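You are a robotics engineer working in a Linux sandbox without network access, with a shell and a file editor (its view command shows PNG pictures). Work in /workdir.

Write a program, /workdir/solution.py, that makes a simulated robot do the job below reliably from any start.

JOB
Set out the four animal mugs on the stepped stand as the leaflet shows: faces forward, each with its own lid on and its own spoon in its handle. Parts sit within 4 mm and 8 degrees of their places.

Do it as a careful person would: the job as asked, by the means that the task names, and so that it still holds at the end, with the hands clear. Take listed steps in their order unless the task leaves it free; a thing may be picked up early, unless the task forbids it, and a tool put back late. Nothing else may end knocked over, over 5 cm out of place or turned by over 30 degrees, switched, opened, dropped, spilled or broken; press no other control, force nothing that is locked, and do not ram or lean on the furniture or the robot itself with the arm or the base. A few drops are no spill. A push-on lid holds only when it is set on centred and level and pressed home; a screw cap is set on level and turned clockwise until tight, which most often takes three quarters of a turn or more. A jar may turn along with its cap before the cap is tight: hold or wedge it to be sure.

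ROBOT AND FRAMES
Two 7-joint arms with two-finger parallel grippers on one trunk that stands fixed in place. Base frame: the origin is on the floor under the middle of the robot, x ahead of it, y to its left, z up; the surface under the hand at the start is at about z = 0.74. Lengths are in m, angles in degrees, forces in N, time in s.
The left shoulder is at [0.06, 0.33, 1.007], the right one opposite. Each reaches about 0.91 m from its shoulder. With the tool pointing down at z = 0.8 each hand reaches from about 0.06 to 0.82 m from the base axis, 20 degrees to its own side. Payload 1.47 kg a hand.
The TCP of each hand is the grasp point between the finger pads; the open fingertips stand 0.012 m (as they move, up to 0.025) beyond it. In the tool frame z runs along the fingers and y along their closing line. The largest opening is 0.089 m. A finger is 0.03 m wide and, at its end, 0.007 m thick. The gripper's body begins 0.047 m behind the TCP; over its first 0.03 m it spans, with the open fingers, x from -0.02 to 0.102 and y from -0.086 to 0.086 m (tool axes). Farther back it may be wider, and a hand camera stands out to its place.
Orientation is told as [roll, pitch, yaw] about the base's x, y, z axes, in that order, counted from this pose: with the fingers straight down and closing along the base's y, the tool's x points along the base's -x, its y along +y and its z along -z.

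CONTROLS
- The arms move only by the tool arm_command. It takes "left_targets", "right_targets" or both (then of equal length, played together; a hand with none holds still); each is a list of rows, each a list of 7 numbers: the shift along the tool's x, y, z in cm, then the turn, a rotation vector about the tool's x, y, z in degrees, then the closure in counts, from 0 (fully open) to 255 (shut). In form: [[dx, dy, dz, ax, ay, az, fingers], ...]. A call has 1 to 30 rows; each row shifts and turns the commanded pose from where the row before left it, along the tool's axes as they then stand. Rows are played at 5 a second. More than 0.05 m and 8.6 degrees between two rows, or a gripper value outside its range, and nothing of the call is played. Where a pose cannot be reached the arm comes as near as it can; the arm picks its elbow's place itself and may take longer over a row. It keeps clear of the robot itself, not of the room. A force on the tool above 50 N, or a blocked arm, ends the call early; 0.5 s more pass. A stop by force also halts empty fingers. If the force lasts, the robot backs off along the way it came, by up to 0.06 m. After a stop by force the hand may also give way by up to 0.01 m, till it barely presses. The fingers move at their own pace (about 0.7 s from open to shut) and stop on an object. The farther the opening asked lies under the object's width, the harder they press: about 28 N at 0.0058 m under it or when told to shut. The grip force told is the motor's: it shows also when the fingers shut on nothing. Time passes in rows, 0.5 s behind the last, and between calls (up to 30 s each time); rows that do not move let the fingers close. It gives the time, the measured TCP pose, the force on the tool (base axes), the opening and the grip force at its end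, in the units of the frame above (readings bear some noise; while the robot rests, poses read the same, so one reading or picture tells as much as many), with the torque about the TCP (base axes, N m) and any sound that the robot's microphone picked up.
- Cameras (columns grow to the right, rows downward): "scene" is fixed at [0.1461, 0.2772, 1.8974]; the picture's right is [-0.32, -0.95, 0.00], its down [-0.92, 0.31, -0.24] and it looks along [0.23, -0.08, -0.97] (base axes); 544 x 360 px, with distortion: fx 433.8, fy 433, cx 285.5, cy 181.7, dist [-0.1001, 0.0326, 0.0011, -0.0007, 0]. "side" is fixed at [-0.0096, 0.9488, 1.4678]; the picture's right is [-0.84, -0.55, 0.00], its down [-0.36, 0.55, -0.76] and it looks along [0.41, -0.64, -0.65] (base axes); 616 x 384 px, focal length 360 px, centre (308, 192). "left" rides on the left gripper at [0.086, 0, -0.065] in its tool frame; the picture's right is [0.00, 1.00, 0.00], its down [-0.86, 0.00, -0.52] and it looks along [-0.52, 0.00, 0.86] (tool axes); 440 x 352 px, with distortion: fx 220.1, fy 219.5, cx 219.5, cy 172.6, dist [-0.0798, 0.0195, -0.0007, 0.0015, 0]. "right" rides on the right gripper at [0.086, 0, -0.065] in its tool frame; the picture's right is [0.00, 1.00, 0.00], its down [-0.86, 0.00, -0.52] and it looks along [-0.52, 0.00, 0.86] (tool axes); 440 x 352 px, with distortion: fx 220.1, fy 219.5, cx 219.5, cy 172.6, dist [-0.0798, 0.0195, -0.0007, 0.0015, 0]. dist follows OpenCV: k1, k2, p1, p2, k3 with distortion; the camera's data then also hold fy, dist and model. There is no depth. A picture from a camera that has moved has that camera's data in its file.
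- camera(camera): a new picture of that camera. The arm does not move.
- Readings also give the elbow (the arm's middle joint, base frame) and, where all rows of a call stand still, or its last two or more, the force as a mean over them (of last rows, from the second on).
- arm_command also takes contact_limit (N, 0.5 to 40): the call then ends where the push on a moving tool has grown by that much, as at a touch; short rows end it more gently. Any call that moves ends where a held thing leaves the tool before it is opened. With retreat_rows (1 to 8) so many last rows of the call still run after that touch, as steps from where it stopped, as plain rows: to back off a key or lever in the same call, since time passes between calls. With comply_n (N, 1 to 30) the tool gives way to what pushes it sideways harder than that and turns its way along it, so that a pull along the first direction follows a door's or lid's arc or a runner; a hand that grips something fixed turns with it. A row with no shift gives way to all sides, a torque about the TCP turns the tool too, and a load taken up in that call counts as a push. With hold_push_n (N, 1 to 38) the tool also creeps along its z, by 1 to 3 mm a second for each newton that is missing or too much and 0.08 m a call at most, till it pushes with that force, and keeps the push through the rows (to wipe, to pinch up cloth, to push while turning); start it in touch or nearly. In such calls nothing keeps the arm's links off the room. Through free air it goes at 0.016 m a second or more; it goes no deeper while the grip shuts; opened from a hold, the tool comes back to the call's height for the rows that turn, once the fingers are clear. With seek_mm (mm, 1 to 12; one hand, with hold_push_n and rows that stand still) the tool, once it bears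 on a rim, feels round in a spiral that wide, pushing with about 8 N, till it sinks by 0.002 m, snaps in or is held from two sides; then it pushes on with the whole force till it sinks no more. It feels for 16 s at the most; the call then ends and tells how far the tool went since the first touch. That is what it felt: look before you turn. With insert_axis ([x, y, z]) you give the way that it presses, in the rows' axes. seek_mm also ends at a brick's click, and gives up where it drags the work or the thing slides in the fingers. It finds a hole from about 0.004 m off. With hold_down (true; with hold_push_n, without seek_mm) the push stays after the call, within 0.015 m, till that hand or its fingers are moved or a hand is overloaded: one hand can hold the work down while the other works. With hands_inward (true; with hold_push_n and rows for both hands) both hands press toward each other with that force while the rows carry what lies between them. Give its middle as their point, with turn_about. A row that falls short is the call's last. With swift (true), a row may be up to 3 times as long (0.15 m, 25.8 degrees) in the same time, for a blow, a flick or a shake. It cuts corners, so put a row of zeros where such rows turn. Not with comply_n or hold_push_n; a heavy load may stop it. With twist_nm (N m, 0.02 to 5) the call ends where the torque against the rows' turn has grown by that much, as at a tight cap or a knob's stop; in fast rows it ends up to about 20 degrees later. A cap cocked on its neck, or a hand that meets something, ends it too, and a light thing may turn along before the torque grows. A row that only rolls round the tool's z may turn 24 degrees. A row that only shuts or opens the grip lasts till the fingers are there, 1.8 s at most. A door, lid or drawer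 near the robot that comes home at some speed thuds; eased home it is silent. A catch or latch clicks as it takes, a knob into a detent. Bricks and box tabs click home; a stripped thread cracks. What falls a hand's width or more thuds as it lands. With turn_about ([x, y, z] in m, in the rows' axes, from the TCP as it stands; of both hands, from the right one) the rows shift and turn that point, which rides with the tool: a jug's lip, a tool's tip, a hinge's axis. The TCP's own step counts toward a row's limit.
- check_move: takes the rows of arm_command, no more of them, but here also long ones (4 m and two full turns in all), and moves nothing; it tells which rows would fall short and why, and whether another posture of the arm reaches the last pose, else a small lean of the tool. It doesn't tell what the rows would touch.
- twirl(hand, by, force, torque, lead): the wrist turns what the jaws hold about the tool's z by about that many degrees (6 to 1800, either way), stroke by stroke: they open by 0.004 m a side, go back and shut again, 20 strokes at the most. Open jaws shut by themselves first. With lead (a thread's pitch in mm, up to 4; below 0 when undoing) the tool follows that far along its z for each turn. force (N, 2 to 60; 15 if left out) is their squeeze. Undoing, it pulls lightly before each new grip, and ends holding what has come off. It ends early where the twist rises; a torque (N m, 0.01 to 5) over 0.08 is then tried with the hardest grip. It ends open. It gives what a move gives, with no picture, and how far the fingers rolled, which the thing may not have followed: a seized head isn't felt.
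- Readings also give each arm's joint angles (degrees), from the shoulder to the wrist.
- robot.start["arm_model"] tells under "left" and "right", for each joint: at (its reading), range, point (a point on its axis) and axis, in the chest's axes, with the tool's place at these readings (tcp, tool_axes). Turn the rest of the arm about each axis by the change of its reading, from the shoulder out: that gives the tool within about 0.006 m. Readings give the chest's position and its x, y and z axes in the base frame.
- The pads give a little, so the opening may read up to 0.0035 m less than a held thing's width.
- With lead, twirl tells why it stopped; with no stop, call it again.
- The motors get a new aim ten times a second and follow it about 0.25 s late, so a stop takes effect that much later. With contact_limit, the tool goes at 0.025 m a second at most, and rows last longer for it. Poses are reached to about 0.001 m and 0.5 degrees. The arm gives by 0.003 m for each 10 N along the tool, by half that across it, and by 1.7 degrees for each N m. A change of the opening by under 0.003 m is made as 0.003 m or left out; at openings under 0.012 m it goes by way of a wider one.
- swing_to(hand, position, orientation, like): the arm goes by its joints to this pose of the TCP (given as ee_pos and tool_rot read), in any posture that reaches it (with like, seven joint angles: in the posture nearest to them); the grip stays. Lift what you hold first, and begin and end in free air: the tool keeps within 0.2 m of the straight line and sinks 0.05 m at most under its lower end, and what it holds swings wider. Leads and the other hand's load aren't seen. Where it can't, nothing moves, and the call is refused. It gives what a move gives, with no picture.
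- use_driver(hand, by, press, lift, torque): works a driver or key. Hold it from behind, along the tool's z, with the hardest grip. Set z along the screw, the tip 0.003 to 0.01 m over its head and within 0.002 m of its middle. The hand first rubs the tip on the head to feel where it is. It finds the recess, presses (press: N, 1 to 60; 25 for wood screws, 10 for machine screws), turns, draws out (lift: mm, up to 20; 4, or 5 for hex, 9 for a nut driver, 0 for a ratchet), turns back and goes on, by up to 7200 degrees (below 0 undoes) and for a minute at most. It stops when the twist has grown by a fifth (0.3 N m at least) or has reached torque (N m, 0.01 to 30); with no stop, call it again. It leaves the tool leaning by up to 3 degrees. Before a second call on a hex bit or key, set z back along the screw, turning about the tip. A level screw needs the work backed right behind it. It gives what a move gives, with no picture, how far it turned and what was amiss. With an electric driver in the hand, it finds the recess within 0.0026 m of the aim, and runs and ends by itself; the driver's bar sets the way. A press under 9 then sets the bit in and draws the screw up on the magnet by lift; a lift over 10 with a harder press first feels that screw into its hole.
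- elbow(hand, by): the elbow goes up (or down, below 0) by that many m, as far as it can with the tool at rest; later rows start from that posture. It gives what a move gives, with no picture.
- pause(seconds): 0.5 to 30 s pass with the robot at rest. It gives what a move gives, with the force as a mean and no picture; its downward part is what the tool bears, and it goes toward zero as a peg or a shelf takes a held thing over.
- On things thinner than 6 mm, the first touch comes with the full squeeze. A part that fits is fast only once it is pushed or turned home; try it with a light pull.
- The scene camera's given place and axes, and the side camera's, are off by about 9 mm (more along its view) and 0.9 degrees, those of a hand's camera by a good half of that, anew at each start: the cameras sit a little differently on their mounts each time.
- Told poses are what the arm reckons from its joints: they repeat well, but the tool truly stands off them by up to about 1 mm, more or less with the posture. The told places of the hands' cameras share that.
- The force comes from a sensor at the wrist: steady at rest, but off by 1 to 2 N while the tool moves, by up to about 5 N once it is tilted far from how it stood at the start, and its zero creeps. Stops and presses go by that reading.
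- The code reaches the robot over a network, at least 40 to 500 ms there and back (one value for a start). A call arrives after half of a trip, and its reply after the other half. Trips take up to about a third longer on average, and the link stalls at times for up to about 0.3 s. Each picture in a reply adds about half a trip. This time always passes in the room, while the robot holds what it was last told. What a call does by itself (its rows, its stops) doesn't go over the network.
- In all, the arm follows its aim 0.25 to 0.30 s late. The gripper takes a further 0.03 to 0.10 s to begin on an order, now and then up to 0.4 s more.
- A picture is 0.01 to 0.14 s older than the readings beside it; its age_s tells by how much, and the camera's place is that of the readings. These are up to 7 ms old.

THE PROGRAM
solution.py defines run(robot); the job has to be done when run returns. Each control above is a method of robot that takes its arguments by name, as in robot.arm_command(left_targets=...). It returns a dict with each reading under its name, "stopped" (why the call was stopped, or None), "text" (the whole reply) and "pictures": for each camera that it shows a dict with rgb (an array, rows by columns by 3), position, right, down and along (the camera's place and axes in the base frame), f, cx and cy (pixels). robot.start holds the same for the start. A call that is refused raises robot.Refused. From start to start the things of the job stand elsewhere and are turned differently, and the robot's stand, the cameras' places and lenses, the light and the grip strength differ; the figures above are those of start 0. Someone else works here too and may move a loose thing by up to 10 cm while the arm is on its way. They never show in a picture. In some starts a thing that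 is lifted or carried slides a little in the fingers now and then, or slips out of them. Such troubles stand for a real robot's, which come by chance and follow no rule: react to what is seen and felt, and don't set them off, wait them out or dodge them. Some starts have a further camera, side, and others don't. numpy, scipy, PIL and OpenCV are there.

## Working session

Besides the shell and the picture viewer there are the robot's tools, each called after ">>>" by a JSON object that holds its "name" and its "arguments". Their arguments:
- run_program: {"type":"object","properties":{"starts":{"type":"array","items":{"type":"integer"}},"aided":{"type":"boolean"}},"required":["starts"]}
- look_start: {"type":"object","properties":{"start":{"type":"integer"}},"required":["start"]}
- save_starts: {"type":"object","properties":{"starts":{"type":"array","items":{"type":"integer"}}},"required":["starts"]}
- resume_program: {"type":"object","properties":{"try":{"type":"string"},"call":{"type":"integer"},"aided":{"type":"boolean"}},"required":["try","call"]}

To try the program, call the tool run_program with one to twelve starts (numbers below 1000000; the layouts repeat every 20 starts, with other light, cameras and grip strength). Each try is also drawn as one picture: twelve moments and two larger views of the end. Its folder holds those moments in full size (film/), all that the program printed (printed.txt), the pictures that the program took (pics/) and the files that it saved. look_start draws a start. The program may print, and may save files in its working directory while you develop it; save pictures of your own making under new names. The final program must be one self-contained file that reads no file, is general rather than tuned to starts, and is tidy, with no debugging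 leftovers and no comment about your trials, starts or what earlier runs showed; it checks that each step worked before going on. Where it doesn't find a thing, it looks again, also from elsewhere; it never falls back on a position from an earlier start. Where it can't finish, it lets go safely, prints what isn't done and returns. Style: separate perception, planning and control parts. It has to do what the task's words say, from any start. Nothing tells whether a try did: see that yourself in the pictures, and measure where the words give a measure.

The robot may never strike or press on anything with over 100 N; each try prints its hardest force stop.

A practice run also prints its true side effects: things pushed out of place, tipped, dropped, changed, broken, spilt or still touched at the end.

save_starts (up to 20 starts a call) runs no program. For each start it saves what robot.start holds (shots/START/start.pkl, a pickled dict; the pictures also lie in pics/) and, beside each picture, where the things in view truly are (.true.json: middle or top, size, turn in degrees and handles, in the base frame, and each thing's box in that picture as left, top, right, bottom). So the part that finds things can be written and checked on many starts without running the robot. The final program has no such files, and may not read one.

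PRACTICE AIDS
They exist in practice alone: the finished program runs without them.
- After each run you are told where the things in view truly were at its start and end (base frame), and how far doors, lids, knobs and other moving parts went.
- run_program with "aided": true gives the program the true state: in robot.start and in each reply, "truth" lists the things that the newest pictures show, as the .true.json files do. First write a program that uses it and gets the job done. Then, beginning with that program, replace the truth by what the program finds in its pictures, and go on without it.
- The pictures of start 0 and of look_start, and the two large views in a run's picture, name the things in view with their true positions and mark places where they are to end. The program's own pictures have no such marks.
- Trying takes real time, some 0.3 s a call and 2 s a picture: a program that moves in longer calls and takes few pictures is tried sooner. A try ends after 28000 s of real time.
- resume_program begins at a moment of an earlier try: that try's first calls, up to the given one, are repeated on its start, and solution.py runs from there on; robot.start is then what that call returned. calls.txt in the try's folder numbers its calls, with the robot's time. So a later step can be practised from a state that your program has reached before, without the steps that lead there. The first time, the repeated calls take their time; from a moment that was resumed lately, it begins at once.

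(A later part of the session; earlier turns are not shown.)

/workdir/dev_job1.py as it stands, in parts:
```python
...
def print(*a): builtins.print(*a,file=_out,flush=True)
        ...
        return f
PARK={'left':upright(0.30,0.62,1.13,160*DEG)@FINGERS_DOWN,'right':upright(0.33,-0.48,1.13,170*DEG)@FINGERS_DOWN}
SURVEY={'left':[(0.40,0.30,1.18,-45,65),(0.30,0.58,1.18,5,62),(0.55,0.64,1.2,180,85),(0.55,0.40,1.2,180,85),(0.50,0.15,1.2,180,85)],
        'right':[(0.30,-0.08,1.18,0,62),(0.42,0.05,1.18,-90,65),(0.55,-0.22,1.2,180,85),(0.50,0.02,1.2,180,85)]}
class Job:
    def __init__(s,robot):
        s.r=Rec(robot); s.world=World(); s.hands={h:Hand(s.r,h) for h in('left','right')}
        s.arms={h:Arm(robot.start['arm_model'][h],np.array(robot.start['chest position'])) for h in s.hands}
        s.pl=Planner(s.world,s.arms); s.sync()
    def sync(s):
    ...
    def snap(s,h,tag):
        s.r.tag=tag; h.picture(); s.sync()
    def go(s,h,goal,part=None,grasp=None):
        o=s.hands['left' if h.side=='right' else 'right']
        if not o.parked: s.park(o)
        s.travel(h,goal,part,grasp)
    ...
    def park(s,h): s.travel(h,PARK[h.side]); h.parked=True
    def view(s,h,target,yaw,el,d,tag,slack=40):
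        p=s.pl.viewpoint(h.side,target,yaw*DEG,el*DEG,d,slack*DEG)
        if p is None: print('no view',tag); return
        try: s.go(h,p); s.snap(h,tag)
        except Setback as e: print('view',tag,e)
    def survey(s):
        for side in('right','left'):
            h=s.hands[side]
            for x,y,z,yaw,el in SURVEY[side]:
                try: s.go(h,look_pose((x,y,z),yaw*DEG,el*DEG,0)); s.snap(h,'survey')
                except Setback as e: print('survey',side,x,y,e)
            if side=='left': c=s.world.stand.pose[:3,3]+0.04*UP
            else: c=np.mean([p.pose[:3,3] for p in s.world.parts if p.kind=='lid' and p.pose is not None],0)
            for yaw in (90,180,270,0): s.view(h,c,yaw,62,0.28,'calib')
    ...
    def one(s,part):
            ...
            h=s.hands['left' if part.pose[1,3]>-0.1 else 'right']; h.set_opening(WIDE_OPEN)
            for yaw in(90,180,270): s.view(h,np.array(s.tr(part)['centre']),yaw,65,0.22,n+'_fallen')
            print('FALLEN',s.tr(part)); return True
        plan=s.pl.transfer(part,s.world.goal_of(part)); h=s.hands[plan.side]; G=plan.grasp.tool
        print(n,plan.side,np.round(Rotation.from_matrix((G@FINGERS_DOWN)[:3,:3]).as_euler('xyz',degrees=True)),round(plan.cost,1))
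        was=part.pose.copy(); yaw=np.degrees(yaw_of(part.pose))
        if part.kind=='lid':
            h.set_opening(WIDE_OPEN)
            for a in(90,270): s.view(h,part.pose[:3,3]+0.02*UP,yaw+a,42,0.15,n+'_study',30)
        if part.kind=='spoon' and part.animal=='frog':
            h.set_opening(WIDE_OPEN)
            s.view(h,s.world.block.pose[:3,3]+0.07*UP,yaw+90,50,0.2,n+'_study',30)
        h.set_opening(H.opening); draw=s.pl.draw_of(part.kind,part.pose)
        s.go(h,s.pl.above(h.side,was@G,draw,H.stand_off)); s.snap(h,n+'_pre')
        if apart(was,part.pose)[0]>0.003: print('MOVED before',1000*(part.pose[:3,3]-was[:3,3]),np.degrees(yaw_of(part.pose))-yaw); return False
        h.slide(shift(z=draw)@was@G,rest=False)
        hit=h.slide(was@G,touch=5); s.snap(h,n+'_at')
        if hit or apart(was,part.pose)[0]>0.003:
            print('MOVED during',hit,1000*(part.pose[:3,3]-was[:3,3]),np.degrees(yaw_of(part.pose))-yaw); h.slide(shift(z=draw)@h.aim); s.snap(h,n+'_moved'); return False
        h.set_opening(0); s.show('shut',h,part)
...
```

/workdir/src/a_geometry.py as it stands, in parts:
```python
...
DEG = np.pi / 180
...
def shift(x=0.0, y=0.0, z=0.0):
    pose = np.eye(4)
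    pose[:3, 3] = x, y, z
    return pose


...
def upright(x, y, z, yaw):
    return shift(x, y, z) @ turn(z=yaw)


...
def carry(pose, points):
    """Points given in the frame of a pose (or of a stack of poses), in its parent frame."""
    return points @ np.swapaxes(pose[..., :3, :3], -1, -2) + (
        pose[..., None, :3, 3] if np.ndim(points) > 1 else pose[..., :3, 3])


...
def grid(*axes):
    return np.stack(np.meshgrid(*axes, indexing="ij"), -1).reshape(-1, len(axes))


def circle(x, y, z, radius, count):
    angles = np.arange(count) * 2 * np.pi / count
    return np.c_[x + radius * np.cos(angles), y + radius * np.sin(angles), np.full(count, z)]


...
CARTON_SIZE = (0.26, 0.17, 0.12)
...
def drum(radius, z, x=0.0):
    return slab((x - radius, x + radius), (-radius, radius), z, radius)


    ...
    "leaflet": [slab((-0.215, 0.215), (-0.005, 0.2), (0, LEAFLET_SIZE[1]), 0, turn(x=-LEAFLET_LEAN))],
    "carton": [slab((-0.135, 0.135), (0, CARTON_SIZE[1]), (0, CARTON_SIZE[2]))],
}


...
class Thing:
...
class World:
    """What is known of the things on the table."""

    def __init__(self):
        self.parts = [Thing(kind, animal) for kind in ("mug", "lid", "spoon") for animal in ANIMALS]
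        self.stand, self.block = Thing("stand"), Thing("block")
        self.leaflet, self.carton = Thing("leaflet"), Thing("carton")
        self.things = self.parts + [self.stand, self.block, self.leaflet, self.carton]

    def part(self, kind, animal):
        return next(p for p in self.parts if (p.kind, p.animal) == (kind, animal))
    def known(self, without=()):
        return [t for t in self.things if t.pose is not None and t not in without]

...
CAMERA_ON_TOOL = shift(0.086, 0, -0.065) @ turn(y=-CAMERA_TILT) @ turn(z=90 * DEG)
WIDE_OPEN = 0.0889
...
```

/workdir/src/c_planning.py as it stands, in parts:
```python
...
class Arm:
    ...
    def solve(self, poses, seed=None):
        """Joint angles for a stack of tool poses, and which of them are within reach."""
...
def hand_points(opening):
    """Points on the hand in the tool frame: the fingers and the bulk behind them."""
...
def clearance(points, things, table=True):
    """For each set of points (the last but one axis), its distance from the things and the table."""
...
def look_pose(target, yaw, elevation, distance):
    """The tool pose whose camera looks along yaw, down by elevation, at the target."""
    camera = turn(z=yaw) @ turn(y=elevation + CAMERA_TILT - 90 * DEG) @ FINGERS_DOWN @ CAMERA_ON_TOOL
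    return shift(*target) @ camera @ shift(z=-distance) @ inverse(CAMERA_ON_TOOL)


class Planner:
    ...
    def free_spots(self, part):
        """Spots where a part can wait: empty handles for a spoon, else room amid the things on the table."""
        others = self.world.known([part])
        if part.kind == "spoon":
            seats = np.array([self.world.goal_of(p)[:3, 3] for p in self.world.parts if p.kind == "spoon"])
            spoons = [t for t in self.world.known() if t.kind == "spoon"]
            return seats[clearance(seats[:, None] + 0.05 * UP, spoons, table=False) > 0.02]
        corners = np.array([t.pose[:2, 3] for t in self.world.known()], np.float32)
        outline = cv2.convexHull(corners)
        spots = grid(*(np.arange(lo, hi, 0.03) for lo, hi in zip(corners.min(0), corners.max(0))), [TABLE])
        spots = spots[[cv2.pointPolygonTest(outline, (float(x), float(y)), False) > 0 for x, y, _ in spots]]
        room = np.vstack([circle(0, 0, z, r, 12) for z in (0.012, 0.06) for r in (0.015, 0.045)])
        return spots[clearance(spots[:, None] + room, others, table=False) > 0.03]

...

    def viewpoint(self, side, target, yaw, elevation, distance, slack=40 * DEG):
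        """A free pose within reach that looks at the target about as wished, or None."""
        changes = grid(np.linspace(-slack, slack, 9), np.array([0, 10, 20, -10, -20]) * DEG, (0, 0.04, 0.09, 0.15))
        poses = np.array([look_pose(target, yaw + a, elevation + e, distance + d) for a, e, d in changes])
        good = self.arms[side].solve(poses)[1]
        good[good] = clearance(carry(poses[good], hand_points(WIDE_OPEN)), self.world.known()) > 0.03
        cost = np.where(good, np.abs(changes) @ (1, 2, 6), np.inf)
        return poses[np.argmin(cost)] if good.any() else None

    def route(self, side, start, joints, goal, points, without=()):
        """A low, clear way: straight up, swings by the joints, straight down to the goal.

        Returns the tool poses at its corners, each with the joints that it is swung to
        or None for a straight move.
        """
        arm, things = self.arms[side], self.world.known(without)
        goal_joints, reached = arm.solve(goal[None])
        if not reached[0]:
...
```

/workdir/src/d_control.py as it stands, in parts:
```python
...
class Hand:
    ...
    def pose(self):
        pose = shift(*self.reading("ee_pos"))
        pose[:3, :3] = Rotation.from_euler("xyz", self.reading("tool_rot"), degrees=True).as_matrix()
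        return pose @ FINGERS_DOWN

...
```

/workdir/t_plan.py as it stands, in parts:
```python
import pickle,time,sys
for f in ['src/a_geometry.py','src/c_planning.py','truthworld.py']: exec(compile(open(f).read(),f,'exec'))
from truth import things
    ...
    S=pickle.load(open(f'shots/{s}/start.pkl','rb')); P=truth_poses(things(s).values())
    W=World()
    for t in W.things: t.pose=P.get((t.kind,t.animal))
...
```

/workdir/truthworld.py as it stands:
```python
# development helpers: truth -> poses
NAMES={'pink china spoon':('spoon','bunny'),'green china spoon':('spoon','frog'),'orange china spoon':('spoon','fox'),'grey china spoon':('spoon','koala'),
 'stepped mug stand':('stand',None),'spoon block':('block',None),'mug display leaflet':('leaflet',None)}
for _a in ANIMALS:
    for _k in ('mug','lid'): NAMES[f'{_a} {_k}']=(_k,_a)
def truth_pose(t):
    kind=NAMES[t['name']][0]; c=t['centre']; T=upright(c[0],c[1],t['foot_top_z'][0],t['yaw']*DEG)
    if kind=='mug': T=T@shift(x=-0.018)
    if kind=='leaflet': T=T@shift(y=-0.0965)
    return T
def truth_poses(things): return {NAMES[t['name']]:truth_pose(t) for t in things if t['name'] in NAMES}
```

View /workdir/v/a.png

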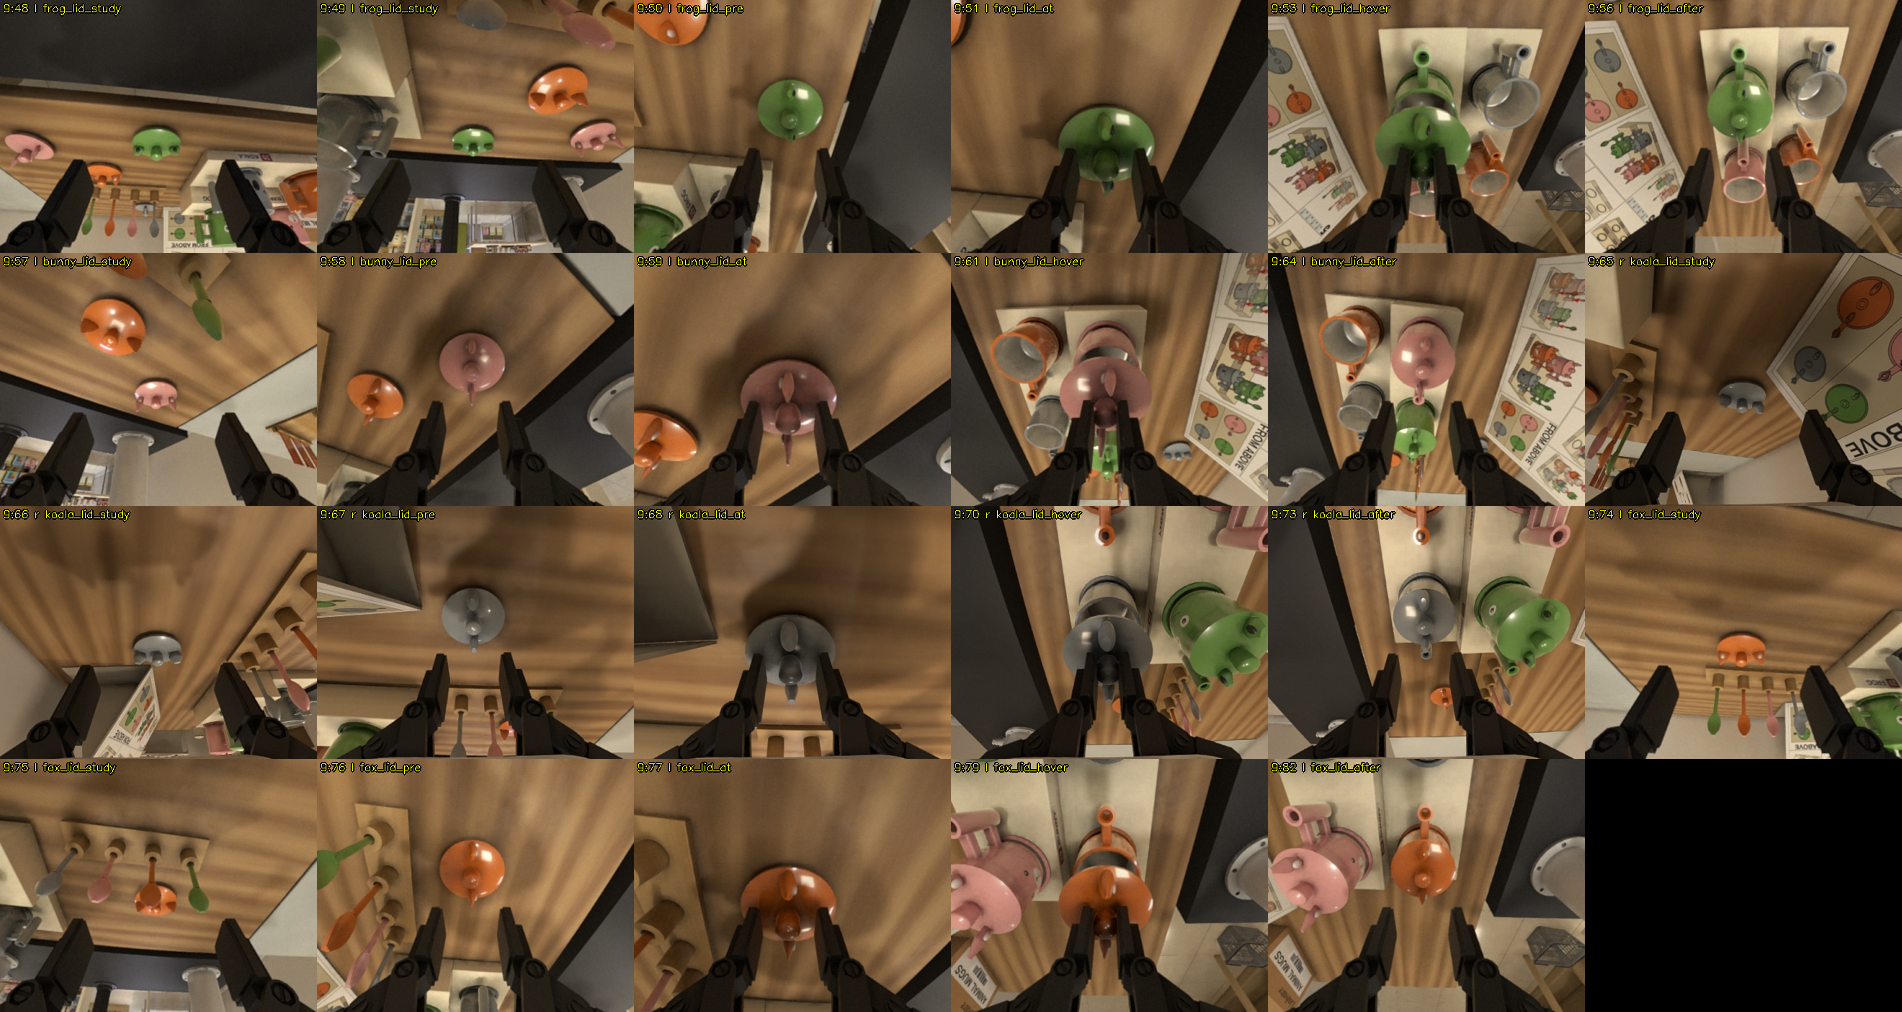

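View /workdir/v/b.png

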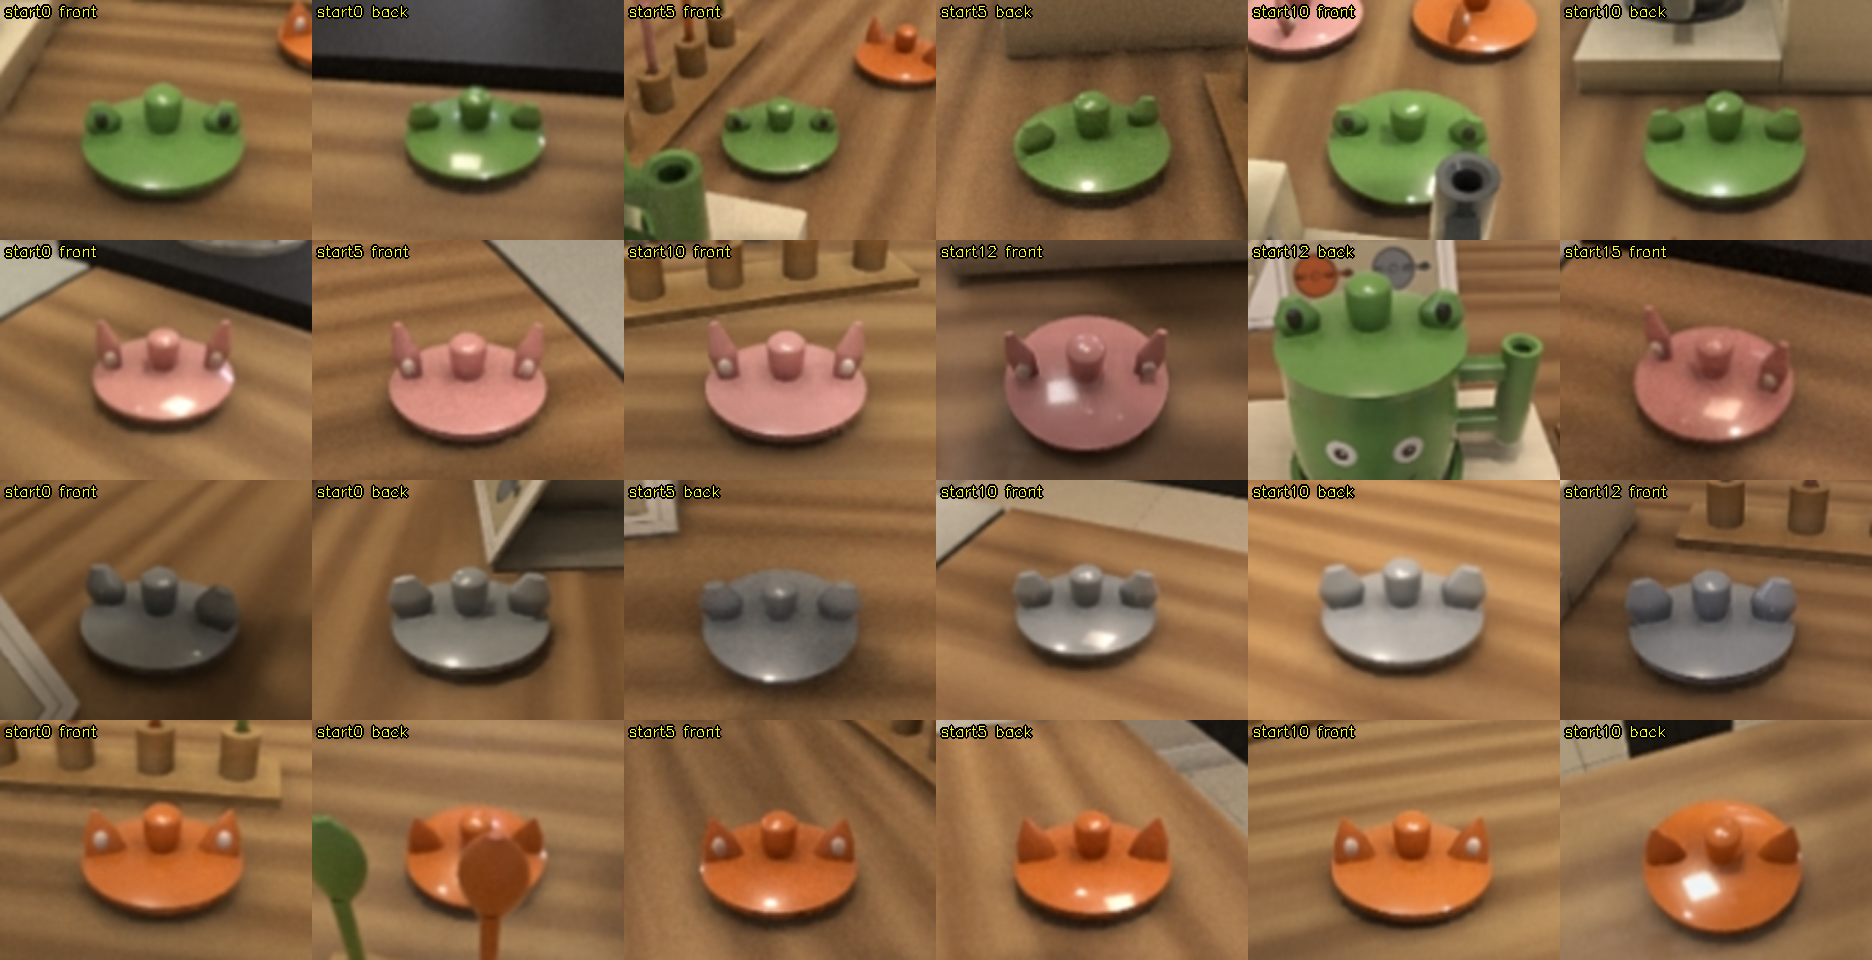

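```bash
cd /workdir && python3 - <<'E'
p='src/a_geometry.py'; s=open(p).read()
s=s.replace('''(0, CARTON_SIZE[2]))],
''','''(0, CARTON_SIZE[2]))],
    "arm base": [drum(0.075, (-0.27, -0.06)), drum(0.12, (-0.06, 0.3))],
''')
s=s.replace('''    def __init__(self):
        self.parts''','''    def __init__(self, shoulders):
        self.parts''')
s=s.replace('''self.leaflet, self.carton]
''','''self.leaflet, self.carton]
        self.things += [Thing("arm base", pose=shift(*shoulder)) for shoulder in shoulders]
''')
open(p,'w').write(s)
p='src/c_planning.py'; s=open(p).read()
a=s.index('    def viewpoint('); b=s.index('    def route(')
s=s[:a]+'''    def viewpoints(self, side, target, yaw, elevation, distance, slack=40 * DEG, subject=(), radius=0.03):
        """Free poses within reach that have a clear sight of the target, the most like the wish first."""
        changes = grid(np.linspace(-slack, slack, 9), np.array([0, 10, 20, 30, -10]) * DEG, (0, 0.04, 0.09, 0.15))
        poses = np.array([look_pose(target, yaw + a, elevation + e, distance + d) for a, e, d in changes])
        good = self.arms[side].solve(poses)[1]
        poses, cost = poses[good], np.abs(changes[good]) @ (1, 1.5, 6)
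        if not len(poses):
            return []
        free = clearance(carry(poses, hand_points(WIDE_OPEN)), self.world.known()) > 0.028
        eyes = (poses @ CAMERA_ON_TOOL)[:, None, None, :3, 3]
        ends = np.vstack([circle(*target, radius, 6), target])[:, None]
        sights = ends + (eyes - ends) * np.linspace(0.05, 0.8, 30)[:, None]
        blocked = (clearance(sights, self.world.known(subject), table=False) < 0.002).mean(1)
        order = np.argsort(cost + 4 * blocked)
        return [poses[i] for i in order if free[i] and blocked[i] < 0.5]

'''+s[b:]
s=s.replace("corners = np.array([t.pose[:2, 3] for t in self.world.known()], np.float32)",'corners = np.array([t.pose[:2, 3] for t in self.world.known() if t.kind != "arm base"], np.float32)')
open(p,'w').write(s)
p='dev_job1.py'; s=open(p).read()
s=s.replace("upright(0.30,0.62,1.13,160*DEG)","upright(0.22,0.68,1.13,200*DEG)").replace("upright(0.33,-0.48,1.13,170*DEG)","upright(0.22,-0.66,1.13,150*DEG)")
s=s.replace("s.world=World(); ","").replace("        s.pl=Planner","        s.world=World([a.shoulder for a in s.arms.values()]); s.pl=Planner")
a=s.index("    def view("); b=s.index("    def survey")
s=s[:a]+'''    def view(s,h,target,yaw,el,d,tag,slack=40,subject=None):
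        ps=s.pl.viewpoints(h.side,target,yaw*DEG,el*DEG,d,slack*DEG,s.world.things if subject is None else subject)
        if not ps: print('no view',tag); return
        for p in ps[:1]+ps[5:6]:
            try: s.go(h,p); s.snap(h,tag); return
            except Setback as e: print('view',tag,e,p[:3,3]*1000)
'''+s[b:]
s=s.replace("yaw+a,42,0.15,n+'_study',30)","yaw+a,48,0.14,n+'_study',35,[part])")
s=s.replace("yaw+90,50,0.2,n+'_study',30)","yaw+90,50,0.17,n+'_study',30,s.world.parts[8:]+[s.world.block])")
s=s.replace("(0.40,0.30,1.18,-45,65),","(0.30,0.26,1.18,20,62),")
open(p,'w').write(s)
for p in('t_plan.py',):
    s=open(p).read().replace("W=World()","W=World([[0.06,0.33,1.007],[0.06,-0.33,1.007]])"); open(p,'w').write(s)
E
cat src/a_geometry.py src/c_planning.py src/d_control.py truthworld.py dev_job1.py > solution.py && python3 -c "import solution"; rm -f dev.txt; OMP_NUM_THREADS=1 python3 t_plan.py 3 9 12 | cut -c1-300
```

```text
3 8s from:l180/0(0.0,2h0.91) bunm:l180/24(2.0,3h0.93) koam:l130/0(0.8,4h0.97) foxm:l130/0(0.8,3h0.97) frol:l180/0(0.0,3h1.02) bunl:l180/0(0.0,2h0.96) koal:l180/0(0.0,2h0.92) foxl:l180/0(0.0,4h0.98) fros:l0/0(0.8,3h1.03) buns:l0/0(0.8,3h1.05) koas:l180/0(1.1,3h0.99) foxs:l0/0(0.8,4h1.06)
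9 7s from:l-170/0(0.2,3h0.91) bunm:l150/-24(2.5,3h0.95) koam:l130/0(0.8,3h0.89) foxm:l130/0(0.8,3h0.89) frol:l0/0(0.0,3h1.02) bunl:l0/0(0.3,2h0.96) koal:l0/0(0.0,3h1.01) foxl:l0/0(0.0,3h1.04) fros:l0/0(0.8,3h1.05) buns:l0/0(0.8,3h1.03) koas:l0/0(0.8,3h1.04) foxs:l0/0(0.8,3h1.13)
12 8s from:l-160/0(0.3,2h0.91) bunm:l180/0(0.0,3h0.93) koam:l130/0(0.8,4h1.05) foxm:l130/12(1.8,3h1.05) frol:l180/0(0.0,3h0.98) bunl:l180/0(0.0,3h0.98) koal:l180/0(0.0,3h0.94) foxl:l180/0(0.0,3h1.01) fros:l0/0(0.8,3h1.03) buns:l0/0(0.8,3h1.03) koas:l0/0(0.8,3h0.99) foxs:l0/0(0.8,3h1.03)
```

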